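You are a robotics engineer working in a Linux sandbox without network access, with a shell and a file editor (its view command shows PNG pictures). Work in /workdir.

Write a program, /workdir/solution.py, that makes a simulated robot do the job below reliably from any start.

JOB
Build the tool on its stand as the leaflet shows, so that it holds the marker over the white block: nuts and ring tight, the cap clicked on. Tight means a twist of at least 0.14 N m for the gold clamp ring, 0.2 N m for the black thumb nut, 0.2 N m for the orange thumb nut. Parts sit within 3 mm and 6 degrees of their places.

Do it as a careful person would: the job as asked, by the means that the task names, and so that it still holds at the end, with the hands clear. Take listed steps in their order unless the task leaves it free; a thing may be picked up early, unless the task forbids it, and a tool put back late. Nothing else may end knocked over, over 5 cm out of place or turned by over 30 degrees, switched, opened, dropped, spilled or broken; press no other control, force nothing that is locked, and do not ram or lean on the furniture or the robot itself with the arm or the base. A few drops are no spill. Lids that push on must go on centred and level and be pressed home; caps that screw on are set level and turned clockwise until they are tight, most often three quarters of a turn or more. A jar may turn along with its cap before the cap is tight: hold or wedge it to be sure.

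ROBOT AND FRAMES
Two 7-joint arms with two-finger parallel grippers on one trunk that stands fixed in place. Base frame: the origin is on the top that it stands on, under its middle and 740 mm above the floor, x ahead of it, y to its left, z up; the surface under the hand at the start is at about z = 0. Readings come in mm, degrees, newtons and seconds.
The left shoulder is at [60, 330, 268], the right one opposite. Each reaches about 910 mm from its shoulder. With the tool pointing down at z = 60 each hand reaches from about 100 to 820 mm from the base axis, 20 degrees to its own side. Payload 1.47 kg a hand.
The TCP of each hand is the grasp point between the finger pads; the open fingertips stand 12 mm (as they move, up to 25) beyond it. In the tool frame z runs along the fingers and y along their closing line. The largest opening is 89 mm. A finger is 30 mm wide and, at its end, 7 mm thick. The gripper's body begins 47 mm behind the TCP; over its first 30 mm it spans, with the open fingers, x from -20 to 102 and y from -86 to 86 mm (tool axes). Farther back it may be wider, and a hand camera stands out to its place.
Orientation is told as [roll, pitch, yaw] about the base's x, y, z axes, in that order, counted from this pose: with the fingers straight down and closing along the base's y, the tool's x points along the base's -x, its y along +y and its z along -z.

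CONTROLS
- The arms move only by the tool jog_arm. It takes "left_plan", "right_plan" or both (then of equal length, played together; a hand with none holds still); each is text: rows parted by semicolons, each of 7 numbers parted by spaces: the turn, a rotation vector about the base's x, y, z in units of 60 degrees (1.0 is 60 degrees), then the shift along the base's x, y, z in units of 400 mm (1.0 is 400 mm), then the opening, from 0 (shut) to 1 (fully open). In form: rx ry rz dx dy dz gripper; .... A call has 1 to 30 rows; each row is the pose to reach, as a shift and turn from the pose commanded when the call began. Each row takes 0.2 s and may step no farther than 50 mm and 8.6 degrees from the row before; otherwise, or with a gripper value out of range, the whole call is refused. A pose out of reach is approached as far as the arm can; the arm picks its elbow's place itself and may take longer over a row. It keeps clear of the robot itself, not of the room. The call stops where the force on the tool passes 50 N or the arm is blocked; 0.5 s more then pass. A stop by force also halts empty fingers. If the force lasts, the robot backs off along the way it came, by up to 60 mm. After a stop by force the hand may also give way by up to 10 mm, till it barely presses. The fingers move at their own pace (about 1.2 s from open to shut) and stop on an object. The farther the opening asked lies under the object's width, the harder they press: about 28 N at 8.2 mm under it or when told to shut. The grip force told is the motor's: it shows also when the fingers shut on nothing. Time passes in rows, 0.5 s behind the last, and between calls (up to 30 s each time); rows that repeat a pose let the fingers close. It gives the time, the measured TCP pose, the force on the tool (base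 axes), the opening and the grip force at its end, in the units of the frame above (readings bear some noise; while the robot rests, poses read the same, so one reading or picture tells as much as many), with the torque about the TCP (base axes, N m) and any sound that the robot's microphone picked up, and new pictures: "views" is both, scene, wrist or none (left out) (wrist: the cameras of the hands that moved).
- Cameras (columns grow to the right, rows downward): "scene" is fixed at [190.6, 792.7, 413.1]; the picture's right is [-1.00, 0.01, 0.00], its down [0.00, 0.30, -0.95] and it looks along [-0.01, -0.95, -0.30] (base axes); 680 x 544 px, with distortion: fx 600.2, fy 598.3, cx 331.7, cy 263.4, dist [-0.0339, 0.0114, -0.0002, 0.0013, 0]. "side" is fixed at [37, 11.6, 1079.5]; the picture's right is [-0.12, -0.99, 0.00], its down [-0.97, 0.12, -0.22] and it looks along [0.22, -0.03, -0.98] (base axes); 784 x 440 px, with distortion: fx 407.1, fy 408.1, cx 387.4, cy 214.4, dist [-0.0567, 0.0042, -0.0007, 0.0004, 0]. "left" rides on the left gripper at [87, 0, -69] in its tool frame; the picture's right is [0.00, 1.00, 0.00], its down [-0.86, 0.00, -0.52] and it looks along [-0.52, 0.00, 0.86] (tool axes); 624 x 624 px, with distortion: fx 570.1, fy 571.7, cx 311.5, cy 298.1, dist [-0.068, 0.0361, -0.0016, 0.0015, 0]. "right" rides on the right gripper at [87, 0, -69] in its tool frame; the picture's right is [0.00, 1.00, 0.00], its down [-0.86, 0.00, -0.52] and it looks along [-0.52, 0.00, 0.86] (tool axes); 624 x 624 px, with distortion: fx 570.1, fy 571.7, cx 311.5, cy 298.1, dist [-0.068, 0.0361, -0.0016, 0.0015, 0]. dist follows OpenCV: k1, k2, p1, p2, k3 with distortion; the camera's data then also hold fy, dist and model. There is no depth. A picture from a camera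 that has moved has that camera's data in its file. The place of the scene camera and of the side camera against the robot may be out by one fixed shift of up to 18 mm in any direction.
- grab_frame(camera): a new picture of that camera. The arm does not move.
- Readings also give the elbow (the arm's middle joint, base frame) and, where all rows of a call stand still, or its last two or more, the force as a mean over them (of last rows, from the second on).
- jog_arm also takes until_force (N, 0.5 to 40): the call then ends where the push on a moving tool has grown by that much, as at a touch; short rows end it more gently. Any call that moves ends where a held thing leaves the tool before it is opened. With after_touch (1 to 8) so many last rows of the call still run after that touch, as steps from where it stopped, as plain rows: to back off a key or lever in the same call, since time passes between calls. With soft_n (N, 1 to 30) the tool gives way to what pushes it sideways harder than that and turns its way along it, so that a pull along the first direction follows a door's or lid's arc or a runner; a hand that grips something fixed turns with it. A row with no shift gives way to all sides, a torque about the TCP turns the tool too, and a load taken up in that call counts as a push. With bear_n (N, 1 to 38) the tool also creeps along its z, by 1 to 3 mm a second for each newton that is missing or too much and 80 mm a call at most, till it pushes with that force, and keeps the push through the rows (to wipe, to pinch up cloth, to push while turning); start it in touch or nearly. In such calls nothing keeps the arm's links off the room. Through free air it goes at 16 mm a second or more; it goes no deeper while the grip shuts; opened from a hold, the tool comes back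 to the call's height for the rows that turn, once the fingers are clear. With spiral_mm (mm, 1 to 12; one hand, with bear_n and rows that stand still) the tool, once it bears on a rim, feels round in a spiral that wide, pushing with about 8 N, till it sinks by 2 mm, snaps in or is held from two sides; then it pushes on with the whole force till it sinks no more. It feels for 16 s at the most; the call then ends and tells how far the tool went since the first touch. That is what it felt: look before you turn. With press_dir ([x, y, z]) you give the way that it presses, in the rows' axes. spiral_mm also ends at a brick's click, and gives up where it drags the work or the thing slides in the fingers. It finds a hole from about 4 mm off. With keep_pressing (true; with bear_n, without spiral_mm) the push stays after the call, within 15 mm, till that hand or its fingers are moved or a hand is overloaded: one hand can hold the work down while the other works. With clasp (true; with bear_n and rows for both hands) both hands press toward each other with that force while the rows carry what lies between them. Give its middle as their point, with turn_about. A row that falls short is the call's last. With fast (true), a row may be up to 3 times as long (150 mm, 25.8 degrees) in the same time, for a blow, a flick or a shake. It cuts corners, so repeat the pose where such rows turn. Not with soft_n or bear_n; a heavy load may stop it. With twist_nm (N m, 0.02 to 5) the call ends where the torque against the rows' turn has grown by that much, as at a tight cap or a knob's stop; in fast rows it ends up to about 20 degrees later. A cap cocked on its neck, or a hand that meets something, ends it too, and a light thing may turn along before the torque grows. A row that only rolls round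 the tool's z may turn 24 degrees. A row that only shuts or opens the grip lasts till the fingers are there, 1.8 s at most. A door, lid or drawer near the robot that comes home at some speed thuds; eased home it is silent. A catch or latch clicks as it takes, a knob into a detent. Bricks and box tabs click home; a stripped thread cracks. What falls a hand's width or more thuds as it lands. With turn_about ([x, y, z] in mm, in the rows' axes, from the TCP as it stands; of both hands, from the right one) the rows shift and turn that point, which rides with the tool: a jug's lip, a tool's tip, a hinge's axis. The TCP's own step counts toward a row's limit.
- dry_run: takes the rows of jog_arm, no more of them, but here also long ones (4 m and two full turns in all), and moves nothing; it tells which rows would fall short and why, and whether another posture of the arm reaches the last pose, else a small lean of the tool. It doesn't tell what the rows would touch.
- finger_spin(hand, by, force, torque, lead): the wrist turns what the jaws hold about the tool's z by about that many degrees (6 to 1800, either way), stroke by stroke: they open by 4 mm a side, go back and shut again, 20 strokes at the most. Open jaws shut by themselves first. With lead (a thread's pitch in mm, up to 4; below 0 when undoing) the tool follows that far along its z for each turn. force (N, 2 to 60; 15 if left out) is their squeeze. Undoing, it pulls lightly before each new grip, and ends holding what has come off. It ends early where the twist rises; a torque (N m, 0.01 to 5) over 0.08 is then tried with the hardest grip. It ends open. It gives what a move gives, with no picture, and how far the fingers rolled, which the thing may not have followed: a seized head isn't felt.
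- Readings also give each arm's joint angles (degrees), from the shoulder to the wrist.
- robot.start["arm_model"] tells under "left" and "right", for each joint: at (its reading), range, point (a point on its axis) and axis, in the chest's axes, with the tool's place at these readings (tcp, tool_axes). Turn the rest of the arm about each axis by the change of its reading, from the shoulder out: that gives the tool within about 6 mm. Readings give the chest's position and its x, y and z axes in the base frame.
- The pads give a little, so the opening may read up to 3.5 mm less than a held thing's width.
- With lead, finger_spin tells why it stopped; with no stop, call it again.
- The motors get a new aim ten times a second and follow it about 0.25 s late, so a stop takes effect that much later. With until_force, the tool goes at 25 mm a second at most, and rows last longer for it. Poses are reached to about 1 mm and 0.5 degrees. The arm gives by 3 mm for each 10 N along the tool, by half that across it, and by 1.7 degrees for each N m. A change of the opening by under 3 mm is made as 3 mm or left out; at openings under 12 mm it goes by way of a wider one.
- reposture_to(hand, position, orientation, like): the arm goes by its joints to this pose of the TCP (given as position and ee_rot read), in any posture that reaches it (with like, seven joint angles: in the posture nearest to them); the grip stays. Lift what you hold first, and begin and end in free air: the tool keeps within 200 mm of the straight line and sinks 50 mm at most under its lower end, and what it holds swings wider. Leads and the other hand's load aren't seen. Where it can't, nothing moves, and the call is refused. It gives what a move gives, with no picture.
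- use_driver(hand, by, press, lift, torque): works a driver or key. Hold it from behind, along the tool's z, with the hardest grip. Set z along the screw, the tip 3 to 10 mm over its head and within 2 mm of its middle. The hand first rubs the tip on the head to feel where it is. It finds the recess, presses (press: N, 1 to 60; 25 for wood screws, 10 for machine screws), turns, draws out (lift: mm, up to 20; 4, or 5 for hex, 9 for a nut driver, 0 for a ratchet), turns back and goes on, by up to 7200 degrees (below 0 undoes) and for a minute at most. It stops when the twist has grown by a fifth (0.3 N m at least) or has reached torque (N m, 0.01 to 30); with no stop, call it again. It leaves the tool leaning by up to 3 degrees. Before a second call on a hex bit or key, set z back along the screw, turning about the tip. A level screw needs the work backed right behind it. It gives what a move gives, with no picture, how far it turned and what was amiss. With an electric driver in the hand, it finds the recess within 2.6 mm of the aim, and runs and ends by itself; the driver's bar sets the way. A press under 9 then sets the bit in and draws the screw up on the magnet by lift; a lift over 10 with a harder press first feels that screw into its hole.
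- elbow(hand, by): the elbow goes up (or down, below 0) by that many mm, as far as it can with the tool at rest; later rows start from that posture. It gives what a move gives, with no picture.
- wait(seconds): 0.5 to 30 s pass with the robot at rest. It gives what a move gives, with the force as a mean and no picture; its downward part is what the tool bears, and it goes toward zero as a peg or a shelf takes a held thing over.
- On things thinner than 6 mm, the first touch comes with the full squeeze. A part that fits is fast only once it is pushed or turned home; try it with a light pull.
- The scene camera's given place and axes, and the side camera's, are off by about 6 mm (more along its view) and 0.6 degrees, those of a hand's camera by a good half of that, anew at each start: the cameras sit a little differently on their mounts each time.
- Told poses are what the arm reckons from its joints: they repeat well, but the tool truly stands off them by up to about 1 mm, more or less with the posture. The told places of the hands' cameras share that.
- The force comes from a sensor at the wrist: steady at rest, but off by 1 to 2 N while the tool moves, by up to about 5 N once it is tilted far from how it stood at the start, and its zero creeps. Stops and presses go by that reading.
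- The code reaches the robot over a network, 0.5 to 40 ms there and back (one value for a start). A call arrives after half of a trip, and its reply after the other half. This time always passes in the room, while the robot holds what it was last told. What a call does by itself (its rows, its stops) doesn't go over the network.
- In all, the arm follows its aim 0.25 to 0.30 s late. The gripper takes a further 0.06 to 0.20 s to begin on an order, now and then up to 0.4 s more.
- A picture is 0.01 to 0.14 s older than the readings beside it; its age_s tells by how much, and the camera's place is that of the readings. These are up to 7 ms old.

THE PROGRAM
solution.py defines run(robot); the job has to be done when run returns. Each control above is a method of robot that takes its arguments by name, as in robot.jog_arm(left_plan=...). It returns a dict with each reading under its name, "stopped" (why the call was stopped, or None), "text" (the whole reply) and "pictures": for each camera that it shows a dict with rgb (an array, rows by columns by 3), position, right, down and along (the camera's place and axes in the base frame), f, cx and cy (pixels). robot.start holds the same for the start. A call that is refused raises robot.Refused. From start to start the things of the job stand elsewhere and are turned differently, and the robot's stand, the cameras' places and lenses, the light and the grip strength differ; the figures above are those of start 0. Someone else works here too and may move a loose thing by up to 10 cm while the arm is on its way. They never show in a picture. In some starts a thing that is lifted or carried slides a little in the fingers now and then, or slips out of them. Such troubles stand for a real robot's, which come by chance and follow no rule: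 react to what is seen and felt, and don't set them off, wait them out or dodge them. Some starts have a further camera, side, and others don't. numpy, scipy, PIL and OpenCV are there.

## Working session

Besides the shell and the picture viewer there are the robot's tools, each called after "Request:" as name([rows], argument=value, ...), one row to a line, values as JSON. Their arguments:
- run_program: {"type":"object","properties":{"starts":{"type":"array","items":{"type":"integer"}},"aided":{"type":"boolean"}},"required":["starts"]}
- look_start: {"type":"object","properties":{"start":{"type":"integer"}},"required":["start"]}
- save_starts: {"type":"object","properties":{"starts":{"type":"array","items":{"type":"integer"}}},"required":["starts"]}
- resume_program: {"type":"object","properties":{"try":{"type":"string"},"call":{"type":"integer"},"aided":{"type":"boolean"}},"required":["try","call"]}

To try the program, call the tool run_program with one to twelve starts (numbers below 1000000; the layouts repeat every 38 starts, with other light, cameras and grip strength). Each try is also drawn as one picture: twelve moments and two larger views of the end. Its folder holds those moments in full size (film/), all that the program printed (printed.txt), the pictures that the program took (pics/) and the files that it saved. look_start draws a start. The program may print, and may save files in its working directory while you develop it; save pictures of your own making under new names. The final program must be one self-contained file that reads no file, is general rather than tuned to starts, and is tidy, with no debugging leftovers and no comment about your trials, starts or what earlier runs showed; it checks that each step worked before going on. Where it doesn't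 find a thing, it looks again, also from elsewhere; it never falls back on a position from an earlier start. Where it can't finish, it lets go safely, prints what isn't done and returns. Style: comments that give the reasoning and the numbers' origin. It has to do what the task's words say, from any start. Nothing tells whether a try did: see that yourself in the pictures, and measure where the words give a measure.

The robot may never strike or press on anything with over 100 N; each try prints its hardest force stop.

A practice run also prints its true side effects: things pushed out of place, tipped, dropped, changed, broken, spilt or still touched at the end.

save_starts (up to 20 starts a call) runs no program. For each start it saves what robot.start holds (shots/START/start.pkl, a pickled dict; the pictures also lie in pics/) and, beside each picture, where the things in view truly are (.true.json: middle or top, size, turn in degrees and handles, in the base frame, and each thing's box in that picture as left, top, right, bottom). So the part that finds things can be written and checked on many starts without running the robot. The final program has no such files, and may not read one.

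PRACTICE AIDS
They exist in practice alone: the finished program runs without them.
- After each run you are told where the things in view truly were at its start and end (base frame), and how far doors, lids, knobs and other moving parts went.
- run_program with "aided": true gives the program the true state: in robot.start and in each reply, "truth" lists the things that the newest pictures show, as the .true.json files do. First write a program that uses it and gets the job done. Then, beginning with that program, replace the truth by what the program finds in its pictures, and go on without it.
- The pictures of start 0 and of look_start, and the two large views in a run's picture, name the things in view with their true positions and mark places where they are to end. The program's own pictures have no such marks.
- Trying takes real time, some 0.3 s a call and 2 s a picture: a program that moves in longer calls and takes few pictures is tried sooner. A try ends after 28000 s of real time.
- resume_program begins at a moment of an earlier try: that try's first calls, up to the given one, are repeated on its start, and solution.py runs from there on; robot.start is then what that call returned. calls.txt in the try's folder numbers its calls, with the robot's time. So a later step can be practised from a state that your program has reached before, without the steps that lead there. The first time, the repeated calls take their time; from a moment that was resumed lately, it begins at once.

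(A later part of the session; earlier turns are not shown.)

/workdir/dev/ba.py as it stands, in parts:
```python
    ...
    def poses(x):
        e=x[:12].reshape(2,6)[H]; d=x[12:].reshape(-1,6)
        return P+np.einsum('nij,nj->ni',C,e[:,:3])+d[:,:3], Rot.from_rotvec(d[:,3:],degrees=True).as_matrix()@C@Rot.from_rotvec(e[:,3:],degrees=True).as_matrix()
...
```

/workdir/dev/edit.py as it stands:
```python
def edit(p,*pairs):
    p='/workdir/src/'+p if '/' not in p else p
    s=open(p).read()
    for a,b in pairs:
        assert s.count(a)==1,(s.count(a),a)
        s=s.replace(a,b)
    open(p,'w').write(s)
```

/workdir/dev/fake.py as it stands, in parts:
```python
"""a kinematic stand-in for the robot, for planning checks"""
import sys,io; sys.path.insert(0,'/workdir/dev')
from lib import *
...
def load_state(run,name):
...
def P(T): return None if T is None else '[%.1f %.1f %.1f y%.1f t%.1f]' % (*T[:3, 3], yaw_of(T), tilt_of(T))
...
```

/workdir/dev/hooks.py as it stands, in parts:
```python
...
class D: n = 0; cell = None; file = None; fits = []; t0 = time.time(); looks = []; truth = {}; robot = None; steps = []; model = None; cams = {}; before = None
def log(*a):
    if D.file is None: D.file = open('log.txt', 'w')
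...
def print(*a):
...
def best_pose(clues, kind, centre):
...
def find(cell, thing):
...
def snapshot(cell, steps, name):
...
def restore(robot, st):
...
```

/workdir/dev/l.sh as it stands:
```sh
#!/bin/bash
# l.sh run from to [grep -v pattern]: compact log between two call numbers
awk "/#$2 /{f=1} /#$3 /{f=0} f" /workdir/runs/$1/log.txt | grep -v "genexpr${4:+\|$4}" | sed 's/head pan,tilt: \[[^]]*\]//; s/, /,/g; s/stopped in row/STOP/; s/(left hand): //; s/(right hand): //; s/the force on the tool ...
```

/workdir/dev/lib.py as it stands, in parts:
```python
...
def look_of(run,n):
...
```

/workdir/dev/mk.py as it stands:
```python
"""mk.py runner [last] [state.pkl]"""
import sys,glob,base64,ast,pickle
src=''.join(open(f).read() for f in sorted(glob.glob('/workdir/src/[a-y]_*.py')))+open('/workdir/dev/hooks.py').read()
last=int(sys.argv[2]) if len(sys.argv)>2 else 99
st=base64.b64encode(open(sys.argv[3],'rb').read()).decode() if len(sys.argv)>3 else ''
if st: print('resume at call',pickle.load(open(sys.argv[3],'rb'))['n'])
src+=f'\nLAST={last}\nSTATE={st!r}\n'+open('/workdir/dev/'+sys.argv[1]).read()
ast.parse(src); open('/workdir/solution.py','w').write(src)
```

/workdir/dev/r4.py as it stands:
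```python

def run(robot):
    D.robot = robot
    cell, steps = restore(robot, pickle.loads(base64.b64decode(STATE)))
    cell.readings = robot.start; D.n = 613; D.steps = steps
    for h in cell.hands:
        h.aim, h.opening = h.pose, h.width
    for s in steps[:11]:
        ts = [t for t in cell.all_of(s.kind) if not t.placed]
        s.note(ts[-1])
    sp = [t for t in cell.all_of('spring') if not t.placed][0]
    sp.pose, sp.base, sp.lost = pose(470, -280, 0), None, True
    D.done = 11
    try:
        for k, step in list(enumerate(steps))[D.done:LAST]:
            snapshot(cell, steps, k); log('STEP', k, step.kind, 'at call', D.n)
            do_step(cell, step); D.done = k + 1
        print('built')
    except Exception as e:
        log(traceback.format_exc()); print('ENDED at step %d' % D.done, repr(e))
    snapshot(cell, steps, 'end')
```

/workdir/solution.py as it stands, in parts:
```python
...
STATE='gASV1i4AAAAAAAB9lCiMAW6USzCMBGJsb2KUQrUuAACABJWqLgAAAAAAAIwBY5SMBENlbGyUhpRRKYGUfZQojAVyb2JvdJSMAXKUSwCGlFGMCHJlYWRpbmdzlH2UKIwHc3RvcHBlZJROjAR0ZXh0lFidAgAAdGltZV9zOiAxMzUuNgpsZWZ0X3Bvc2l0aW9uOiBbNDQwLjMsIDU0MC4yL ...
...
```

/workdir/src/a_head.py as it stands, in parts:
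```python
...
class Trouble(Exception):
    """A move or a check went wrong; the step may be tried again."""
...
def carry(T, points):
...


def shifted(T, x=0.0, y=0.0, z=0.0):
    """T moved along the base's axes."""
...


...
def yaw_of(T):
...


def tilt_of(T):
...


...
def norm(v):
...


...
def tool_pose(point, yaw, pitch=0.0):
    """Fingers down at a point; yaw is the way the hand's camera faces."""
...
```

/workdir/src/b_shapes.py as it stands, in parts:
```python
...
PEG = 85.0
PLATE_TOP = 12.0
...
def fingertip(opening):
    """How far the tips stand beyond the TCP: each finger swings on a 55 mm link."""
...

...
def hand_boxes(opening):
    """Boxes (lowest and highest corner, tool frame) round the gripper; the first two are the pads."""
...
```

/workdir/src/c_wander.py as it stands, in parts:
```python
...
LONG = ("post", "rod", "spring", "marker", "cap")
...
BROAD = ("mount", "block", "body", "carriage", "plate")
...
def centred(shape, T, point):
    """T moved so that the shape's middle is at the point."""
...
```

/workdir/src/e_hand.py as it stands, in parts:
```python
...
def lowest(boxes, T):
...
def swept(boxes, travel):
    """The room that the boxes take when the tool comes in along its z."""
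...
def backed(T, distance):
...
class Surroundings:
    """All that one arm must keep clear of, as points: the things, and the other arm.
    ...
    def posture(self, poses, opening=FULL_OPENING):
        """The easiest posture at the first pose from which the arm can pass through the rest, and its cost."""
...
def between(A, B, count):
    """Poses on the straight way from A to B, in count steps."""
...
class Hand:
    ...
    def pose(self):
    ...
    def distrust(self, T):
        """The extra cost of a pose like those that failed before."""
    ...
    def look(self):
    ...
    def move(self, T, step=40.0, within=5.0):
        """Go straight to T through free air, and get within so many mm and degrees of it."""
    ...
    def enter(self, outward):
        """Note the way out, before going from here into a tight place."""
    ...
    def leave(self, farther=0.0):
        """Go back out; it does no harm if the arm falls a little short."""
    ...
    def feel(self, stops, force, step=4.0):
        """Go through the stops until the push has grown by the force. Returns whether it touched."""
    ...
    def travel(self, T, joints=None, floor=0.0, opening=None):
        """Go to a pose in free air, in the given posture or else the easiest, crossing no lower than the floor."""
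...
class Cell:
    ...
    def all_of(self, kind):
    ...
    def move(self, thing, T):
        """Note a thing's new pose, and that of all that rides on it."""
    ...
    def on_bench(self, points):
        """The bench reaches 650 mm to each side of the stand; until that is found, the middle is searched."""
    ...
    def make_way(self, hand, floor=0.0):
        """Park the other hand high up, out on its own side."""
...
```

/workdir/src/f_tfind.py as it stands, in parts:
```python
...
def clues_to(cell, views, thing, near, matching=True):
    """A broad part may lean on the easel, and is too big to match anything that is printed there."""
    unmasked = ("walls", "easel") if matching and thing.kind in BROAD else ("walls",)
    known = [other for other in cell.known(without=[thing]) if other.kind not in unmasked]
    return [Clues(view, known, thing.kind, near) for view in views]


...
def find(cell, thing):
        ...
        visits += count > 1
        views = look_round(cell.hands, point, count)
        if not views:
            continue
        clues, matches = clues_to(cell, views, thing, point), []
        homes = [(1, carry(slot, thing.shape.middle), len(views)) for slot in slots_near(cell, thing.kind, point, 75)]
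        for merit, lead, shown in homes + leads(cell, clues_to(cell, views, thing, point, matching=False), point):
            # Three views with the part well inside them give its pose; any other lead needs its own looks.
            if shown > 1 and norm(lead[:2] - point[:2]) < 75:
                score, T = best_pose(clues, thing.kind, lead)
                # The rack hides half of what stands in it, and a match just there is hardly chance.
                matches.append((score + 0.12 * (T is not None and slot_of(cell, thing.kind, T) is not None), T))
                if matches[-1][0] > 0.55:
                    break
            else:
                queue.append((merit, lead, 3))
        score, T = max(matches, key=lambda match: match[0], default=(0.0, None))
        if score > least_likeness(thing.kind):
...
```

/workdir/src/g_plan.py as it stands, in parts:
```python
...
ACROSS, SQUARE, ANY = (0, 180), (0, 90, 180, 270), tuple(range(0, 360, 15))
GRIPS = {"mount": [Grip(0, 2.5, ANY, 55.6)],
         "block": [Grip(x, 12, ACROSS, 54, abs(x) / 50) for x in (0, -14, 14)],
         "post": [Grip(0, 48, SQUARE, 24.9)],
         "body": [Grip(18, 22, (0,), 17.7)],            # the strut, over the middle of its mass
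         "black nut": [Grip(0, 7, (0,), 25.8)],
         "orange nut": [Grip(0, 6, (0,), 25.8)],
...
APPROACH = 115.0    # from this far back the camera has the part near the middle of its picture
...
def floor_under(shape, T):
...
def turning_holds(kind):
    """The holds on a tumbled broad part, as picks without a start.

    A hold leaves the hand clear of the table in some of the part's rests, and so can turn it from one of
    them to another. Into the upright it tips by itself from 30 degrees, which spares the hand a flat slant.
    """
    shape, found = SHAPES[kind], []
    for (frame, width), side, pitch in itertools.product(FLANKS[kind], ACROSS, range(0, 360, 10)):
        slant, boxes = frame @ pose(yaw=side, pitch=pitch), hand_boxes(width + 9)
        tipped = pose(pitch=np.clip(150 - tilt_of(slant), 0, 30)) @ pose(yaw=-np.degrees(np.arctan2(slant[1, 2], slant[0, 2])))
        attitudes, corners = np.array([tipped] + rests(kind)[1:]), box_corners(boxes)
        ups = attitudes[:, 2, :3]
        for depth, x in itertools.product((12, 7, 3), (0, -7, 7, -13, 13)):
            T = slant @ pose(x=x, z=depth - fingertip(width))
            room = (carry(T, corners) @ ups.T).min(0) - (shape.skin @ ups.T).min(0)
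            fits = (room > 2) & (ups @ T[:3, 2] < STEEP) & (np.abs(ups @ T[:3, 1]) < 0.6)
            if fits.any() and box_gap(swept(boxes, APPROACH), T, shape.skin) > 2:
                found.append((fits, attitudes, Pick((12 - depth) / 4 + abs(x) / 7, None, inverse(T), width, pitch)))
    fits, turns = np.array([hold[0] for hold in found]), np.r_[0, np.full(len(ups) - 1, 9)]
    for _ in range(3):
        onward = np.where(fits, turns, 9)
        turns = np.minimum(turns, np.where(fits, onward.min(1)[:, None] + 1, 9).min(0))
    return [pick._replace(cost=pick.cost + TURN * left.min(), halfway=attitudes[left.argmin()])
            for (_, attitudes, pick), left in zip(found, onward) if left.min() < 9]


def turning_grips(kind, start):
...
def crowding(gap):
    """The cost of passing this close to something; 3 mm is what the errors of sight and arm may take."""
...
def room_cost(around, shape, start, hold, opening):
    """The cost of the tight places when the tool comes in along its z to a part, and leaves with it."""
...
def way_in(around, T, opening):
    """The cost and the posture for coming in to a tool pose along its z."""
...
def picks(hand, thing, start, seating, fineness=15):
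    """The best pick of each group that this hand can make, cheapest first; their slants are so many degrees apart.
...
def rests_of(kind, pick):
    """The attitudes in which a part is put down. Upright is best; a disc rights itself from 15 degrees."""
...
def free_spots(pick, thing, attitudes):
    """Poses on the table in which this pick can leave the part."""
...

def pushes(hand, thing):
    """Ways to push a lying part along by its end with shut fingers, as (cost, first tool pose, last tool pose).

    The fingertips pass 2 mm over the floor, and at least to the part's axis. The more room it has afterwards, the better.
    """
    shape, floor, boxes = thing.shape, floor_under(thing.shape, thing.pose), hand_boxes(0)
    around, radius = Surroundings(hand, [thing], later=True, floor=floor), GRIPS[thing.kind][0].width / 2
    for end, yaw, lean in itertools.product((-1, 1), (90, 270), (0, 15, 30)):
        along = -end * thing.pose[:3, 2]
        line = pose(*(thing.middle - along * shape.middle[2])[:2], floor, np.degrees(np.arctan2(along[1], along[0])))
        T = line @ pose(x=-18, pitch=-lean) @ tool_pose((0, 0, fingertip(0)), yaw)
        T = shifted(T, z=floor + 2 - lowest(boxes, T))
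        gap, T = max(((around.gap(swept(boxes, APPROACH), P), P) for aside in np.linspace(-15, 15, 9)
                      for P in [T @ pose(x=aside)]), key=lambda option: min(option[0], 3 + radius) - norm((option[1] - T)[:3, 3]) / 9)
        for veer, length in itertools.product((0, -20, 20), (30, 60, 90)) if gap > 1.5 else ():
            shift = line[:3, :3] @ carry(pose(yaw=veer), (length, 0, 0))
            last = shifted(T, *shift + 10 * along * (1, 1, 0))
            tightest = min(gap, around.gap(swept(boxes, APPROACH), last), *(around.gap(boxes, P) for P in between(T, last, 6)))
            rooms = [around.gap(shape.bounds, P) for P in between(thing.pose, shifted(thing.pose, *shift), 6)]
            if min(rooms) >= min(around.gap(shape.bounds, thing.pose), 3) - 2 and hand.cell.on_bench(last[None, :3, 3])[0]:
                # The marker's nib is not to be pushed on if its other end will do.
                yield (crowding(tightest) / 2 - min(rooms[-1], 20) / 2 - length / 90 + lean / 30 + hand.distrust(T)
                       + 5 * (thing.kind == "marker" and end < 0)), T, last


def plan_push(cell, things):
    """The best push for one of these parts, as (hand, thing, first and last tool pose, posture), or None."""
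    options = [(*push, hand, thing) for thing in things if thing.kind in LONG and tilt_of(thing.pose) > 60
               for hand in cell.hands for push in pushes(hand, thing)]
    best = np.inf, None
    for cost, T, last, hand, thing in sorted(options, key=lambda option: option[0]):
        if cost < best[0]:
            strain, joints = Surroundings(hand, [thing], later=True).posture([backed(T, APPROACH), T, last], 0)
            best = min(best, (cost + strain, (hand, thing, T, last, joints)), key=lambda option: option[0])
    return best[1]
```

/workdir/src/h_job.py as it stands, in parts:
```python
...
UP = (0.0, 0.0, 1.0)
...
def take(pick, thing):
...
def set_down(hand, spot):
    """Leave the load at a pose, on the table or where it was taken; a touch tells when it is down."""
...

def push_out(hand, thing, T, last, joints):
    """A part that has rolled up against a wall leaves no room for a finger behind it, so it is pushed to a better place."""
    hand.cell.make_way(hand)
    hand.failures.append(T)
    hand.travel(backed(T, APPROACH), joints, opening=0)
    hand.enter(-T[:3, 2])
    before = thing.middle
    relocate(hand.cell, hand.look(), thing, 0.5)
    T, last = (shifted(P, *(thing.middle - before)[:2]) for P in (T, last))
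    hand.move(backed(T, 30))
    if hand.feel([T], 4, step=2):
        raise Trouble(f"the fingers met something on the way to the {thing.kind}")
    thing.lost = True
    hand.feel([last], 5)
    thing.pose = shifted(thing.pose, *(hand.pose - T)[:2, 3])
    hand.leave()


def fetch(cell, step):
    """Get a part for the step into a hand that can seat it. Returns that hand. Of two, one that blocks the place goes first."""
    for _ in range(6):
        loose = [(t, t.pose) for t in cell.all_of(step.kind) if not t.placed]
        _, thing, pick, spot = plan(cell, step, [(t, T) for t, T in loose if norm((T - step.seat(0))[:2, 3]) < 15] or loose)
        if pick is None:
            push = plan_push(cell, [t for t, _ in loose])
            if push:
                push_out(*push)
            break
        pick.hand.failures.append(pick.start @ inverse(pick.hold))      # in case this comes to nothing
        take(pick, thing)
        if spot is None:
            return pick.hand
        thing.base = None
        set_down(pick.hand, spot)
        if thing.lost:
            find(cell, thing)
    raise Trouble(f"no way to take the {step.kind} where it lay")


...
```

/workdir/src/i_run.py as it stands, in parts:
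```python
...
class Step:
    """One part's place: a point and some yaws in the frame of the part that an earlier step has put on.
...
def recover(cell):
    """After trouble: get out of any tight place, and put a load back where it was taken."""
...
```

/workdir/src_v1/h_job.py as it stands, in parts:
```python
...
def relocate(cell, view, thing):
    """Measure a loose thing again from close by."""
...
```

View /workdir/view/a.png

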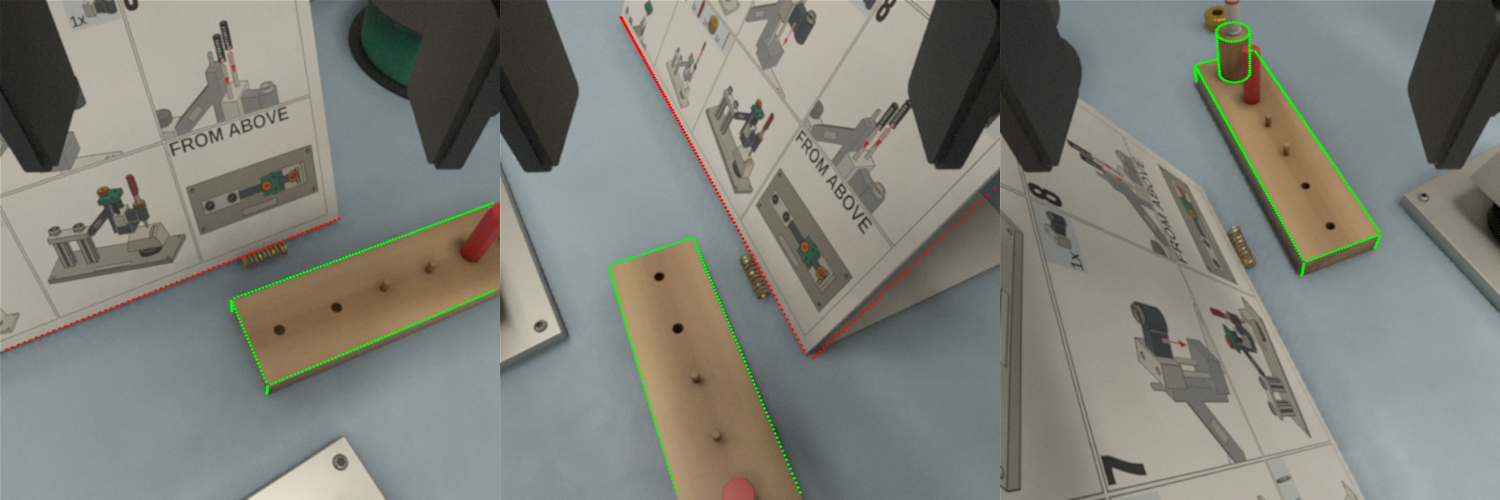

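```bash
cd /workdir && cp src/f_tfind.py /tmp/f_tfind_053.py && cat > /tmp/ed.py <<'EOF'
import sys; sys.path.insert(0,'/workdir/dev')
from edit import edit
edit('/workdir/src/f_tfind.py',
('''    """A broad part may lean on the easel, and is too big to match anything that is printed there."""
    unmasked = ("walls", "easel") if matching and thing.kind in BROAD else ("walls",)
''','''    """A part may lie against the easel. The big and the coloured ones match nothing that is printed there."""
    unmasked = ("walls", "easel") if matching and thing.kind in BROAD + ("spring", "marker", "cap") else ("walls",)
'''),
('''            if shown > 1 and norm(lead[:2] - point[:2]) < 75:
''','''            if len(views) > 1 and norm(lead[:2] - point[:2]) < (75 if shown > 1 else 35):
'''))
s=open('/workdir/src/g_plan.py').read()
s=s[:s.index('def pushes(')]+'''def pushes(hand, thing):
    """Ways to push a lying part along by its end with shut fingers, as (cost, first tool pose, last tool pose).

    The fingertips start 18 mm behind it and 2 mm over the floor, with their side at least level with its axis.
    Where they veer off, they drag that end along. The more room the part has afterwards, the better.
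    """
    shape, floor, boxes = thing.shape, floor_under(thing.shape, thing.pose), hand_boxes(0)
    around, shaft = Surroundings(hand, [thing], later=True, floor=floor), swept(boxes, APPROACH)
    for end, yaw, lean in itertools.product((-1, 1), (90, 270), (0, 15, 30)):
        along = -end * thing.pose[:3, 2]
        line = pose(*(thing.middle - along * shape.middle[2])[:2], floor, np.degrees(np.arctan2(along[1], along[0])))
        middle = line @ pose(x=-18, pitch=-lean) @ tool_pose((0, 0, fingertip(0)), yaw)
        middle = shifted(middle, z=floor + 2 - lowest(boxes, middle))
        T = middle @ pose(x=max(np.arange(-15, 16), key=lambda x: min(around.gap(shaft, middle @ pose(x=x)), 8) - abs(x) / 9))
        for veer, length in itertools.product((0, -20, 20), (40, 80, 130)) if around.gap(shaft, T) > 0.5 else ():
            shift = line[:3, :3] @ carry(pose(yaw=veer), (length, 0, 0))
            last = shifted(T, *shift + 10 * line[:3, 0])
            gap = min(around.gap(shaft, T), around.gap(shaft, last), *(around.gap(boxes, P) for P in between(T, last, 7)))
            rooms = [around.gap(shape.bounds, P) for P in between(thing.pose, shifted(thing.pose, *shift), 7)]
            if min(rooms) >= min(around.gap(shape.bounds, thing.pose), 3) - 2 and hand.cell.on_bench(last[None, :3, 3])[0]:
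                # The push is guarded, so less room will do for the hand. The marker's nib is spared if possible.
                yield (crowding(gap + 1) / 3 - min(rooms[-1], 20) / 2 - length / 200 + lean / 30 + hand.distrust(T)
                       + 5 * (thing.kind == "marker" and end < 0)), T, last


'''+s[s.index('def plan_push('):]
open('/workdir/src/g_plan.py','w').write(s)
EOF
python /tmp/ed.py; cat > /tmp/t.py <<'EOF'
import sys,time; sys.path.insert(0,'/workdir/dev')
from fake import *
cell,steps=load_state('056_start103','find613')
sp=[t for t in cell.all_of('spring') if not t.placed][0]
views=[look_of('056_start103',n) for n in (632,634,636)]
s,T=best_pose(clues_to(cell,views,sp,np.r_[481,-232,10.]),'spring',np.r_[480,-237,5.]); print(s,P(T),carry(T,sp.shape.middle))
for y in (-255.5,-227):
    sp.pose=pose(479.2+(y+255.5)*.085,y,5.2,-94.8,90); sp.lost=False
    h=cell.hands[1]; t=time.time()
    for c,T,last in sorted(pushes(h,sp),key=lambda o:o[0])[:5]: print('%.1f'%c,P(T),(last-T)[:3,3])
    r=plan_push(cell,[sp]); print('->',r[0].side,P(r[2]),P(r[3]),time.time()-t)
EOF
timeout 200 python /tmp/t.py
```

```text
0.6163875294651977 [476.3 -261.3 3.9 y-31.4 t91.5] [ 478.72 -244.47    3.42]
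-7.6 [467.8 -236.5 26.3 y175.2 t180.0] [ -11.71 -139.51    0.  ]
-7.3 [467.8 -236.5 26.3 y175.2 t180.0] [ -7.53 -89.68   0.  ]
-7.1 [468.3 -230.2 27.1 y175.2 t165.0] [ -11.71 -139.51    0.  ]
-6.8 [468.3 -230.2 27.1 y175.2 t165.0] [ -7.53 -89.68   0.  ]
-6.6 [468.8 -224.4 26.3 y175.2 t150.0] [ -11.71 -139.51    0.  ]
-> left [468.3 -230.2 27.1 y175.2 t165.0] [460.7 -319.9 27.1 y175.2 t165.0] 5.591393709182739
-7.6 [470.2 -208.0 26.3 y175.2 t180.0] [ -11.71 -139.51    0.  ]
-7.1 [470.7 -201.7 27.1 y175.2 t165.0] [ -11.71 -139.51    0.  ]
-6.6 [471.2 -195.9 26.3 y175.2 t150.0] [ -11.71 -139.51    0.  ]
2.6 [470.2 -208.0 26.3 y175.2 t180.0] [ -7.53 -89.68   0.  ]
2.8 [470.2 -208.0 26.3 y175.2 t180.0] [ -4.18 -49.82   0.  ]
-> right [470.7 -201.7 27.1 y175.2 t165.0] [459.0 -341.2 27.1 y175.2 t165.0] 5.218411207199097
```

```bash
cd /workdir && python - <<'EOF'
s=open('dev/r4.py').read()
s=s.replace("    D.done = 11\n","""    D.done = 11
    def guard(cell, control, k):
        if D.n > 613 + 130: raise RuntimeError('too many calls')
        return k
    D.before = guard
""")
open('dev/r4.py','w').write(s)
EOF
python dev/mk.py r4.py 12 runs/055_start103/state_end.pkl
```

```text
resume at call 48
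```

Request:
resume_program(try="runs/053_start103", call=613)

```text
start 103: the program ran to its end; ended at 1300 s after 59 calls; force stops 0; side effects: none; picture: runs/057_start103/film.png
truly, at the start (base frame, mm): block mount middle [181.0, -394.0, 17.0], turned -144.0 degrees; white sample block middle [129.0, -198.0, 21.0], turned 103.0 degrees; profile post middle [319.0, 172.0, 38.0], turned -64.0 degrees; profile post middle [403.0, -100.0, 38.0], turned -11.0 degrees; tool body middle [133.0, 166.0, 54.0], turned 104.0 degrees; guide rod middle [420.0, -220.0, 52.0], turned -98.0 degrees; coil spring middle [411.0, -294.0, 37.0], turned -98.0 degrees; guide rod middle [414.0, -260.0, 52.0], turned -98.0 degrees; coil spring middle [406.0, -328.0, 37.0], turned -98.0 degrees; marker carriage middle [279.0, -355.0, 18.0], turned -84.0 degrees; green spring plate middle [245.0, -584.0, 6.0], turned -82.0 degrees; tracing marker middle [395.0, -403.0, 84.0], turned -98.0 degrees; black thumb nut middle [426.0, 29.0, 8.0], turned -27.0 degrees; black thumb nut middle [420.0, -37.0, 8.0], turned -138.0 degrees; orange thumb nut middle [525.0, 204.0, 8.0], turned 144.0 degrees; gold clamp ring middle [358.0, -506.0, 8.0], turned 93.0 degrees
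truly, at the end (base frame, mm): block mount middle [290.0, -150.0, 29.0], turned 90.0 degrees; white sample block middle [290.0, -150.0, 57.0], turned -90.0 degrees; profile post middle [291.0, -5.0, 49.0], turned 0.0 degrees; profile post middle [291.0, 50.0, 49.0], turned -180.0 degrees; tool body middle [290.0, -35.0, 141.0], turned -90.0 degrees; guide rod middle [277.0, -114.0, 138.0], turned 45.0 degrees; coil spring middle [305.0, -114.0, 158.0], turned -150.0 degrees; guide rod middle [305.0, -113.0, 138.0], turned 105.0 degrees; coil spring middle [276.0, -113.0, 158.0], turned 63.0 degrees; marker carriage middle [292.0, -139.0, 129.0], turned -90.0 degrees; green spring plate middle [245.0, -584.0, 6.0], turned -82.0 degrees; tracing marker middle [395.0, -403.0, 84.0], turned -98.0 degrees; black thumb nut middle [290.0, 50.0, 108.0], turned -161.0 degrees; black thumb nut middle [290.0, -5.0, 108.0], turned -53.0 degrees; orange thumb nut middle [525.0, 204.0, 8.0], turned 144.0 degrees; gold clamp ring middle [358.0, -506.0, 8.0], turned 93.0 degrees
#621 found spring [477.6 -255.2 5.2 y-95.9 t90.0]
#632 no way to take the spring where it lay
#643 found spring [471.5 -332.1 5.2 y-88.9 t90.0]
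#656 reposture_to was refused: it found no way there; nothing moved; trying a higher way
#672 built
```

```bash
cd /workdir && cat > dev/r5.py <<'EOF'

def lay_flush(cell, thing, F):
    """F: frame at the wall's foot, x along the wall, y out from it"""
    r = GRIPS[thing.kind][0].width / 2
    hand = cell.hands[1]
    for n in range(4):
        ps = picks(hand, thing, thing.pose, False)
        if tilt_of(thing.pose) > 60 or not thing.base:
            around = Surroundings(hand, [thing], later=True)
            for pick in ps:
                for flip in (0, 180):
                    for pitch in (90, -90):
                        spot = centred(thing.shape, pose(yaw=yaw_of(F) + flip, pitch=pitch), carry(F, (0, r + 24, r)))
                        T = spot @ inverse(pick.hold)
                        if T[2, 2] < -0.6 and room_cost(around, thing.shape, shifted(spot, z=2), pick.hold, pick.opening) < 6 and way_in(around, T, pick.opening)[0] < 4:
                            take(pick, thing); thing.base = None; set_down(hand, spot)
                            P0 = F @ tool_pose((0, 2 * r + 24 + 18, fingertip(0) + 2), 0)
                            P0 = min((P0, P0 @ pose(yaw=180)), key=lambda Q: way_in(around, Q, 0)[0])
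                            hand.travel(backed(P0, APPROACH), way_in(around, P0, 0)[1], opening=0); hand.enter(UP)
                            hand.move(backed(P0, 25)); hand.feel([P0], 4)
                            hand.feel([shifted(P0, *(-F[:3, 1] * 38))], 2.5, step=1.4)
                            hand.leave()
                            thing.pose = shifted(spot, *(-F[:3, 1] * 24)); thing.lost = True
                            return
        pick = ps[0]
        spot = next(free_spots(pick, thing, [pose()]))
        take(pick, thing); thing.base = None; set_down(hand, spot)
        find(cell, thing)
    raise RuntimeError('not staged')

def run(robot):
    D.robot = robot
    cell, steps = restore(robot, pickle.loads(base64.b64decode(STATE)))
    D.steps = steps
    def guard(cell, control, k):
        if D.n > D.limit: raise RuntimeError('too many calls')
        return k
    D.before = guard
    base = steps[0].base
    rack, stand = cell.all_of('rack')[0].pose, cell.stand.pose
    for kind, F in (('rod', rack @ pose(-15, -29.9, 0, 180)), ('marker', stand @ pose(10, -59.2, 0, 180))):
        D.limit = D.n + 170
        try:
            thing = cell.all_of(kind)[0]
            others = [t for t in cell.all_of(kind) if t is not thing]
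            lay_flush(cell, thing, F); print('staged', kind, P(thing.pose), thing.middle)
            for t in others: t.placed = True
            step = Step(kind, base, (PEG, 0, PLATE_TOP + 60), ANY, [20])
            for _ in range(4):
                if thing.lost: find(cell, thing)
                try:
                    hand = fetch(cell, step); print('HELD', kind)
                    set_down(hand, next(free_spots(hand.pick, thing, rests_of(kind, hand.pick)), hand.pick.start))
                    break
                except Trouble as why:
                    print(why); recover(cell)
            for t in others: t.placed = False
        except Exception as e:
            log(traceback.format_exc()); print('ENDED', repr(e)); D.limit = D.n + 20; recover(cell)
    snapshot(cell, steps, 'end')
EOF
python dev/mk.py r5.py 12 runs/055_start103/state_end.pkl
```

```text
resume at call 48
```

Request:
resume_program(try="runs/055_start103", call=48)

```text
start 103: the program ran to its end; ended at 253 s after 62 calls; force stops 0; side effects: none; picture: runs/058_start103/film.png
truly, at the start (base frame, mm): block mount middle [181.0, -394.0, 17.0], turned -144.0 degrees; white sample block middle [129.0, -198.0, 21.0], turned 103.0 degrees; profile post middle [319.0, 172.0, 38.0], turned -64.0 degrees; profile post middle [403.0, -100.0, 38.0], turned -11.0 degrees; tool body middle [133.0, 166.0, 54.0], turned 104.0 degrees; guide rod middle [420.0, -220.0, 52.0], turned -98.0 degrees; coil spring middle [411.0, -294.0, 37.0], turned -98.0 degrees; guide rod middle [414.0, -260.0, 52.0], turned -98.0 degrees; coil spring middle [406.0, -328.0, 37.0], turned -98.0 degrees; marker carriage middle [279.0, -355.0, 18.0], turned -84.0 degrees;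 green spring plate middle [245.0, -584.0, 6.0], turned -82.0 degrees; tracing marker middle [395.0, -403.0, 84.0], turned -98.0 degrees; black thumb nut middle [426.0, 29.0, 8.0], turned -27.0 degrees; black thumb nut middle [420.0, -37.0, 8.0], turned -138.0 degrees; orange thumb nut middle [525.0, 204.0, 8.0], turned 144.0 degrees; gold clamp ring middle [358.0, -506.0, 8.0], turned 93.0 degrees
truly, at the end (base frame, mm): block mount middle [181.0, -394.0, 17.0], turned -144.0 degrees; white sample block middle [129.0, -198.0, 21.0], turned 103.0 degrees; profile post middle [319.0, 172.0, 38.0], turned -64.0 degrees; profile post middle [403.0, -100.0, 38.0], turned -11.0 degrees; tool body middle [133.0, 166.0, 54.0], turned 104.0 degrees; guide rod middle [407.0, 94.0, 3.0], turned 148.0 degrees; coil spring middle [411.0, -294.0, 37.0], turned -98.0 degrees; guide rod middle [414.0, -261.0, 52.0], turned -98.0 degrees; coil spring middle [406.0, -328.0, 37.0], turned -98.0 degrees; marker carriage middle [279.0, -355.0, 18.0], turned -84.0 degrees; green spring plate middle [245.0, -584.0, 6.0], turned -82.0 degrees; tracing marker middle [186.0, -100.0, 11.0], turned 38.0 degrees; black thumb nut middle [426.0, 29.0, 8.0], turned -27.0 degrees; black thumb nut middle [420.0, -37.0, 8.0], turned -138.0 degrees; orange thumb nut middle [525.0, 204.0, 8.0], turned 144.0 degrees; gold clamp ring middle [358.0, -506.0, 8.0], turned 93.0 degrees
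#71 found rod [382.9 52.1 3.0 y57.5 t90.0]
#71 ENDED StopIteration()
#93 found marker [490.3 -361.9 6.5 y-26.9 t90.0]
#110 ENDED Trouble('the marker slipped out of the fingers')
```

```bash
cd /workdir && python - <<'EOF'
s=open('dev/r5.py').read()
s=s.replace("""        pick = ps[0]
        spot = next(free_spots(pick, thing, [pose()]))
""","""        pick, spot = next((p, s) for p in ps for s in free_spots(p, thing, [pose()] if thing.base else [pose(pitch=90), pose(pitch=-90)]))
""")
s=s.replace("< 6 and way_in(around, T, pick.opening)[0] < 4","< 9 and way_in(around, T, pick.opening)[0] < 6")
s=s.replace("(('rod', rack @ pose(-15, -29.9, 0, 180)), ('marker', stand @ pose(10, -59.2, 0, 180)))","(('rod', stand @ pose(55, -59.2, 0, 180)), ('marker', stand @ pose(45, -59.2, 0, 180)))")
s=s.replace("""            lay_flush(cell, thing, F); print(""","""            for _ in range(3):
                try:
                    if thing.lost: find(cell, thing)
                    lay_flush(cell, thing, F); break
                except Trouble as why:
                    print('staging:', why); recover(cell)
            print(""")
s=s.replace("""                    set_down(hand, next(free_spots(hand.pick, thing, rests_of(kind, hand.pick)), hand.pick.start))
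""","""                    set_down(hand, centred(thing.shape, hand.pick.start, np.r_[290, -470, hand.pick.start[2, 3]])); thing.lost = False
""")
open('dev/r5.py','w').write(s)
EOF
python dev/mk.py r5.py 12 runs/055_start103/state_end.pkl
```

```text
resume at call 48
```

Request:
resume_program(try="runs/055_start103", call=48)

```text
start 103: the program ran to its end; ended at 530 s after 146 calls; force stops 0; side effects: none; picture: runs/059_start103/film.png
truly, at the start (base frame, mm): block mount middle [181.0, -394.0, 17.0], turned -144.0 degrees; white sample block middle [129.0, -198.0, 21.0], turned 103.0 degrees; profile post middle [319.0, 172.0, 38.0], turned -64.0 degrees; profile post middle [403.0, -100.0, 38.0], turned -11.0 degrees; tool body middle [133.0, 166.0, 54.0], turned 104.0 degrees; guide rod middle [420.0, -220.0, 52.0], turned -98.0 degrees; coil spring middle [411.0, -294.0, 37.0], turned -98.0 degrees; guide rod middle [414.0, -260.0, 52.0], turned -98.0 degrees; coil spring middle [406.0, -328.0, 37.0], turned -98.0 degrees; marker carriage middle [279.0, -355.0, 18.0], turned -84.0 degrees; green spring plate middle [245.0, -584.0, 6.0], turned -82.0 degrees; tracing marker middle [395.0, -403.0, 84.0], turned -98.0 degrees; black thumb nut middle [426.0, 29.0, 8.0], turned -27.0 degrees; black thumb nut middle [420.0, -37.0, 8.0], turned -138.0 degrees; orange thumb nut middle [525.0, 204.0, 8.0], turned 144.0 degrees; gold clamp ring middle [358.0, -506.0, 8.0], turned 93.0 degrees
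truly, at the end (base frame, mm): block mount middle [181.0, -394.0, 17.0], turned -144.0 degrees; white sample block middle [129.0, -198.0, 21.0], turned 103.0 degrees; profile post middle [319.0, 172.0, 38.0], turned -64.0 degrees; profile post middle [403.0, -100.0, 38.0], turned -11.0 degrees; tool body middle [133.0, 166.0, 54.0], turned 104.0 degrees; guide rod middle [421.0, 135.0, 48.0], turned -60.0 degrees; coil spring middle [411.0, -294.0, 37.0], turned -98.0 degrees; guide rod middle [414.0, -260.0, 52.0], turned -98.0 degrees; coil spring middle [406.0, -328.0, 37.0], turned -98.0 degrees; marker carriage middle [279.0, -355.0, 18.0], turned -84.0 degrees; green spring plate middle [245.0, -584.0, 6.0], turned -82.0 degrees; tracing marker middle [223.0, -118.0, 6.0], turned 1.0 degrees; black thumb nut middle [426.0, 29.0, 8.0], turned -27.0 degrees; black thumb nut middle [420.0, -37.0, 8.0], turned -138.0 degrees; orange thumb nut middle [525.0, 204.0, 8.0], turned 144.0 degrees; gold clamp ring middle [358.0, -506.0, 8.0], turned 93.0 degrees
#71 found rod [420.3 134.6 -2.0 y134.9 t0.0]
#71 ENDED StopIteration()
#93 found marker [468.5 -368.3 6.5 y-94.2 t90.0]
#123 staged marker [224.5 -170.5 6.1 y71.6 t90.0] [ 224.56 -110.2     6.1 ]
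#130 found marker [222.1 -169.5 6.5 y89.3 t90.0]
#141 no way to take the marker where it lay
#152 found marker [222.9 -174.1 6.5 y90.5 t90.0]
#162 no way to take the marker where it lay
#173 found marker [222.9 -174.4 6.5 y91.0 t90.0]
#180 no way to take the marker where it lay
#187 found marker [223.1 -174.3 6.5 y90.7 t90.0]
#194 no way to take the marker where it lay
```

```bash
cd /workdir; W=170 dev/l.sh 059_start103 130 195 "look\|leads\|rep r\|rep l" | cut -c1-170 | head -70
```

```text
    best_pose marker [224.56 -60.2    5.  ] 0.37 [221.9 -169.7 6.9 y-88.8 t91.2]
    best_pose marker [ 219.56 -140.2     5.  ] 0.36 [222.0 -169.6 7.0 y-27.3 t91.2]
    best_pose marker [ 219.56 -105.2     5.  ] 0.37 [221.8 -169.6 6.9 y-46.6 t91.1]
    best_pose marker [ 274.56 -105.2   100.  ] 0.00 None
    polish settle marker 0.36 [221.8 -169.6 6.5 y88.9 t90.0] -> [222.1 -169.5 6.5 y89.3 t90.0]
  FOUND marker [222.1 -169.5 6.5 y89.3 t90.0] middle [ 222.82 -109.28    6.55] 
  PLAN marker cost inf (18.7s)
 > push_out marker
  #133 t332/371 jog l 2  [83.1,599.4,460.0] [0.0,0.2,-164.8] F [0.4,0.3,-0.2] w 0.0 22.9
    polish relocate marker 0.32 [222.1 -169.5 6.5 y89.3 t90.0] -> [221.8 -168.5 6.5 y88.8 t90.0]
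  #138 t339/377 jog l 4  [208.3,-29.5,56.4] [-0.1,-0.2,179.1] F [0.3,0.3,0.1] w 0.0 22.7
  #139 t343/380 jog l 15 {'until_force': 4} [208.1,-29.6,26.8] [-0.1,-0.2,179.1] F [0.1,0.2,-0.1] w 0.0 22.6
  #140 t348/384 jog l 23 {'until_force': 5} [179.9,-114.2,26.6] [-0.1,-0.2,179.1] F [0.4,0.5,-0.1] w 0.0 22.6
  #141 t349/385 jog l 6  [180.2,-114.3,141.7] [-0.1,-0.2,179.2] F [0.4,0.2,0.0] w 0.0 22.8
PRINT no way to take the marker where it lay
 > recover
 > find marker
  #142 t351/386 jog l 3  [240.1,-113.7,141.8] [-0.1,-0.3,179.2] F [-0.3,0.0,0.4] w 0.0 22.5
    best_pose marker [ 223.91 -147.63    5.  ] 0.45 [222.9 -174.1 6.8 y172.3 t89.5]
    polish settle marker 0.42 [222.9 -174.1 6.5 y90.8 t90.0] -> [222.9 -174.1 6.5 y90.5 t90.0]
  FOUND marker [222.9 -174.1 6.5 y90.5 t90.0] middle [ 222.36 -113.86    6.55] 
  PLAN marker cost inf (18.7s)
 > push_out marker
    polish relocate marker 0.41 [222.9 -174.1 6.5 y90.5 t90.0] -> [222.0 -172.8 6.5 y90.0 t90.0]
  #159 t407/455 jog l 4  [206.6,-34.4,56.6] [-0.1,0.2,0.6] F [0.2,0.2,0.0] w 0.0 22.6
  #160 t410/457 jog l 15 {'until_force': 4} [206.6,-34.7,26.4] [-0.1,0.2,0.6] F [0.2,0.5,0.0] w 0.0 22.6
  #161 t415/461 jog l 23 {'until_force': 5} [180.0,-120.0,26.1] [0.0,0.2,0.5] F [0.0,0.4,-0.1] w 0.0 22.4
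  #162 t417/463 jog l 6  [179.7,-120.1,141.3] [-0.1,0.2,0.6] F [0.4,0.5,-0.1] w 0.0 22.5
PRINT no way to take the marker where it lay
 > recover
 > find marker
  #163 t419/465 jog l 3  [239.5,-120.6,141.3] [-0.1,0.2,0.6] F [0.2,0.1,0.1] w 0.0 22.4
    best_pose marker [ 220.72 -143.11    5.  ] 0.37 [222.7 -174.4 6.1 y-164.0 t91.1]
    polish settle marker 0.37 [222.7 -174.4 6.5 y90.0 t90.0] -> [222.9 -174.4 6.5 y91.0 t90.0]
  FOUND marker [222.9 -174.4 6.5 y91.0 t90.0] middle [ 221.9  -114.15    6.55] 
  PLAN marker cost inf (18.2s)
 > push_out marker
  #174 t463/528 jog r 2  [264.4,-158.4,214.3] [-0.1,0.0,-149.9] F [-0.7,-0.7,0.3] w 0.0 21.6
    polish relocate marker 0.44 [222.9 -174.4 6.5 y91.0 t90.0] -> [221.4 -173.8 6.5 y89.9 t90.0]
  #177 t468/536 jog r 4  [205.9,-35.6,56.7] [0.1,0.1,1.0] F [-0.7,-0.7,0.4] w 0.0 21.4
  #178 t472/541 jog r 15 {'until_force': 4} [206.6,-35.3,26.2] [0.1,0.1,0.9] F [-0.4,-0.4,0.5] w 0.0 21.3
  #179 t477/550 jog r 23 {'until_force': 5} [180.4,-121.0,26.0] [0.1,0.1,0.9] F [-0.6,-0.3,0.1] w 0.0 21.5
  #180 t479/552 jog r 6  [180.1,-121.6,141.6] [0.1,0.1,1.0] F [-0.5,-0.3,0.4] w 0.0 21.8
PRINT no way to take the marker where it lay
 > recover
 > find marker
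  #181 t481/554 jog r 2  [180.2,-121.5,141.5] [0.1,0.2,0.9] F [-0.5,-0.4,0.4] w 88.8 0.1
    best_pose marker [ 220.7  -144.01    5.  ] 0.39 [223.2 -174.1 6.1 y171.3 t89.4]
    polish settle marker 0.39 [223.2 -174.1 6.5 y90.8 t90.0] -> [223.1 -174.3 6.5 y90.7 t90.0]
  FOUND marker [223.1 -174.3 6.5 y90.7 t90.0] middle [ 222.42 -114.01    6.55] 
  PLAN marker cost inf (16.1s)
 > push_out marker
  #188 t517/606 jog r 2  [263.8,-159.3,214.1] [-0.1,0.0,-150.1] F [-0.5,-0.4,-0.1] w 0.0 23.3
    polish relocate marker 0.33 [223.1 -174.3 6.5 y90.7 t90.0] -> [222.4 -173.8 6.5 y89.7 t90.0]
  #191 t520/612 jog r 4  [207.0,-35.4,55.9] [0.0,-0.2,-179.1] F [-0.7,-0.4,-0.1] w 0.0 22.6
  #192 t523/616 jog r 15 {'until_force': 4} [206.8,-35.5,26.3] [0.0,-0.2,-179.1] F [-0.7,-0.3,0.2] w 0.0 22.4
  #193 t528/621 jog r 23 {'until_force': 5} [180.7,-121.4,26.1] [-0.1,-0.2,-179.1] F [-0.8,-0.4,-0.1] w 0.0 22.5
  #194 t530/623 jog r 6  [180.6,-121.2,141.7] [-0.1,-0.1,-179.1] F [-0.4,-0.4,-0.2] w 0.0 23.0
PRINT no way to take the marker where it lay
 > recover
```

```bash
cd /workdir && cat > /tmp/ed.py <<'EOF'
import sys; sys.path.insert(0,'/workdir/dev')
from edit import edit
s=open('/workdir/src/g_plan.py').read()
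s=s[:s.index('def pushes(')]+'''def pushes(hand, thing):
    """Ways to push a lying part along by its end with shut fingers, each as a cost and three tool poses.

    The fingertips start 18 mm behind it and 2 mm over the floor, with their side past its axis. They meet it
    straight on; where they then veer off, they drag that end along. The more room it has afterwards, the better.
    """
    shape, floor, boxes = thing.shape, floor_under(thing.shape, thing.pose), hand_boxes(0)
    around, shaft = Surroundings(hand, [thing], later=True, floor=floor), swept(boxes, APPROACH)
    for end, yaw, lean in itertools.product((-1, 1), (90, 270), (0, 15, 30)):
        along = -end * thing.pose[:3, 2]
        line = pose(*(thing.middle - along * shape.middle[2])[:2], floor, np.degrees(np.arctan2(along[1], along[0])))
        middle = line @ pose(x=-18, pitch=-lean) @ tool_pose((0, 0, fingertip(0)), yaw)
        middle = shifted(middle, z=floor + 2 - lowest(boxes, middle))
        first = middle @ pose(x=max(range(-15, 16), key=lambda x: min(around.gap(shaft, middle @ pose(x=x)), 2.5) - abs(x) / 9))
        met = shifted(first, *15 * line[:3, 0])
        for veer, length in itertools.product((0, -15, 15), (40, 80, 130)) if around.gap(shaft, first) > 0.5 else ():
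            shift = line[:3, :3] @ carry(pose(yaw=veer), (length, 0, 0))
            last = shifted(met, *shift)
            gap = min(*(around.gap(shaft, T) for T in (first, met, last)), *(around.gap(boxes, T) for T in between(met, last, 7)))
            rooms = [around.gap(shape.bounds, T) for T in between(thing.pose, shifted(thing.pose, *shift), 7)]
            if min(rooms) >= min(around.gap(shape.bounds, thing.pose), 3) - 2 and hand.cell.on_bench(last[None, :3, 3])[0]:
                # The push is guarded, so less room will do for the hand. The marker's nib is spared if possible.
                yield (crowding(gap + 1) / 3 - min(rooms[-1], 20) / 2 - length / 200 + abs(lean - 15) / 30 + hand.distrust(first)
                       + 5 * (thing.kind == "marker" and end < 0)), [first, met, last]


def plan_push(cell, things):
    """The best push for one of these parts, as (hand, thing, tool poses, posture), or None."""
    options = [(*push, hand, thing) for thing in things if thing.kind in LONG and tilt_of(thing.pose) > 60
               for hand in cell.hands for push in pushes(hand, thing)]
    best = np.inf, None
    for cost, stops, hand, thing in sorted(options, key=lambda option: option[0]):
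        if cost < best[0]:
            strain, joints = Surroundings(hand, [thing], later=True).posture([backed(stops[0], APPROACH), *stops[::2]], 0)
            best = min(best, (cost + strain, (hand, thing, stops, joints)), key=lambda option: option[0])
    return best[1]
'''
open('/workdir/src/g_plan.py','w').write(s)
s=open('/workdir/src/h_job.py').read()
a=s.index('def push_out('); b=s.index('def fetch(')
s=s[:a]+'''def push_out(hand, thing, stops, joints):
    """A part that has rolled up against a wall leaves no room for a finger behind it, so it is pushed to a better place."""
    hand.cell.make_way(hand)
    hand.failures.append(stops[0])
    hand.travel(backed(stops[0], APPROACH), joints, opening=0)
    hand.enter(-stops[0][:3, 2])
    before = thing.middle
    relocate(hand.cell, hand.look(), thing, 0.5)
    first, met, last = (shifted(T, *(thing.middle - before)[:2]) for T in stops)
    hand.move(backed(first, 30))
    if hand.feel([first], 4, step=2):
        raise Trouble(f"the fingers met something on the way to the {thing.kind}")
    thing.lost = True
    hand.feel([met, last], 5, step=6)
    thing.pose = shifted(thing.pose, *(hand.pose - met)[:2, 3])
    hand.leave()


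'''+s[b:]
open('/workdir/src/h_job.py','w').write(s)
EOF
python /tmp/ed.py; cat > dev/r6.py <<'EOF'

def run(robot):
    D.robot = robot
    cell, steps = restore(robot, pickle.loads(base64.b64decode(STATE)))
    D.steps = steps; D.limit = D.n + 90
    def guard(cell, control, k):
        if D.n > D.limit: raise RuntimeError('too many calls')
        return k
    D.before = guard
    thing = cell.all_of('marker')[0]
    step = Step('marker', steps[0].base, (PEG, 0, PLATE_TOP + 60), ANY, [20])
    for _ in range(3):
        if thing.lost: find(cell, thing)
        try:
            hand = fetch(cell, step); print('HELD'); break
        except Trouble as why:
            print(why); recover(cell)
    snapshot(cell, steps, 'end')
EOF
ls runs/059_start103/state*; python dev/mk.py r6.py 12 runs/059_start103/state_find123.pkl
```

```text
runs/059_start103/state_end.pkl
runs/059_start103/state_find123.pkl
runs/059_start103/state_find141.pkl
runs/059_start103/state_find162.pkl
runs/059_start103/state_find180.pkl
runs/059_start103/state_find64.pkl
runs/059_start103/state_find86.pkl
resume at call 123
```

Request:
resume_program(try="runs/059_start103", call=123)

```text
start 103: the program ran to its end; ended at 386 s after 39 calls; force stops 0; side effects: ts marker is still touched; picture: runs/060_start103/film.png
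truly, at the start (base frame, mm): block mount middle [181.0, -394.0, 17.0], turned -144.0 degrees; white sample block middle [129.0, -198.0, 21.0], turned 103.0 degrees; profile post middle [319.0, 172.0, 38.0], turned -64.0 degrees; profile post middle [403.0, -100.0, 38.0], turned -11.0 degrees; tool body middle [133.0, 166.0, 54.0], turned 104.0 degrees; guide rod middle [420.0, -220.0, 52.0], turned -98.0 degrees; coil spring middle [411.0, -294.0, 37.0], turned -98.0 degrees; guide rod middle [414.0, -260.0, 52.0], turned -98.0 degrees; coil spring middle [406.0, -328.0, 37.0], turned -98.0 degrees; marker carriage middle [279.0, -355.0, 18.0], turned -84.0 degrees; green spring plate middle [245.0, -584.0, 6.0], turned -82.0 degrees; tracing marker middle [395.0, -403.0, 84.0], turned -98.0 degrees; black thumb nut middle [426.0, 29.0, 8.0], turned -27.0 degrees; black thumb nut middle [420.0, -37.0, 8.0], turned -138.0 degrees; orange thumb nut middle [525.0, 204.0, 8.0], turned 144.0 degrees; gold clamp ring middle [358.0, -506.0, 8.0], turned 93.0 degrees
truly, at the end (base frame, mm): block mount middle [181.0, -394.0, 17.0], turned -144.0 degrees; white sample block middle [129.0, -198.0, 21.0], turned 103.0 degrees; profile post middle [319.0, 172.0, 38.0], turned -64.0 degrees; profile post middle [403.0, -100.0, 38.0], turned -11.0 degrees; tool body middle [133.0, 166.0, 54.0], turned 104.0 degrees; guide rod middle [421.0, 135.0, 48.0], turned -60.0 degrees; coil spring middle [411.0, -294.0, 37.0], turned -98.0 degrees; guide rod middle [414.0, -260.0, 52.0], turned -98.0 degrees; coil spring middle [406.0, -328.0, 37.0], turned -98.0 degrees; marker carriage middle [279.0, -355.0, 18.0], turned -84.0 degrees; green spring plate middle [245.0, -584.0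, 6.0], turned -82.0 degrees; tracing marker middle [215.0, -160.0, 118.0], turned -170.0 degrees; black thumb nut middle [426.0, 29.0, 8.0], turned -27.0 degrees; black thumb nut middle [420.0, -37.0, 8.0], turned -138.0 degrees; orange thumb nut middle [525.0, 204.0, 8.0], turned 144.0 degrees; gold clamp ring middle [358.0, -506.0, 8.0], turned 93.0 degrees
#130 found marker [220.9 -170.4 6.5 y92.7 t90.0]
#140 no way to take the marker where it lay
#150 found marker [224.2 -249.7 6.5 y95.6 t90.0]
#162 HELD
```

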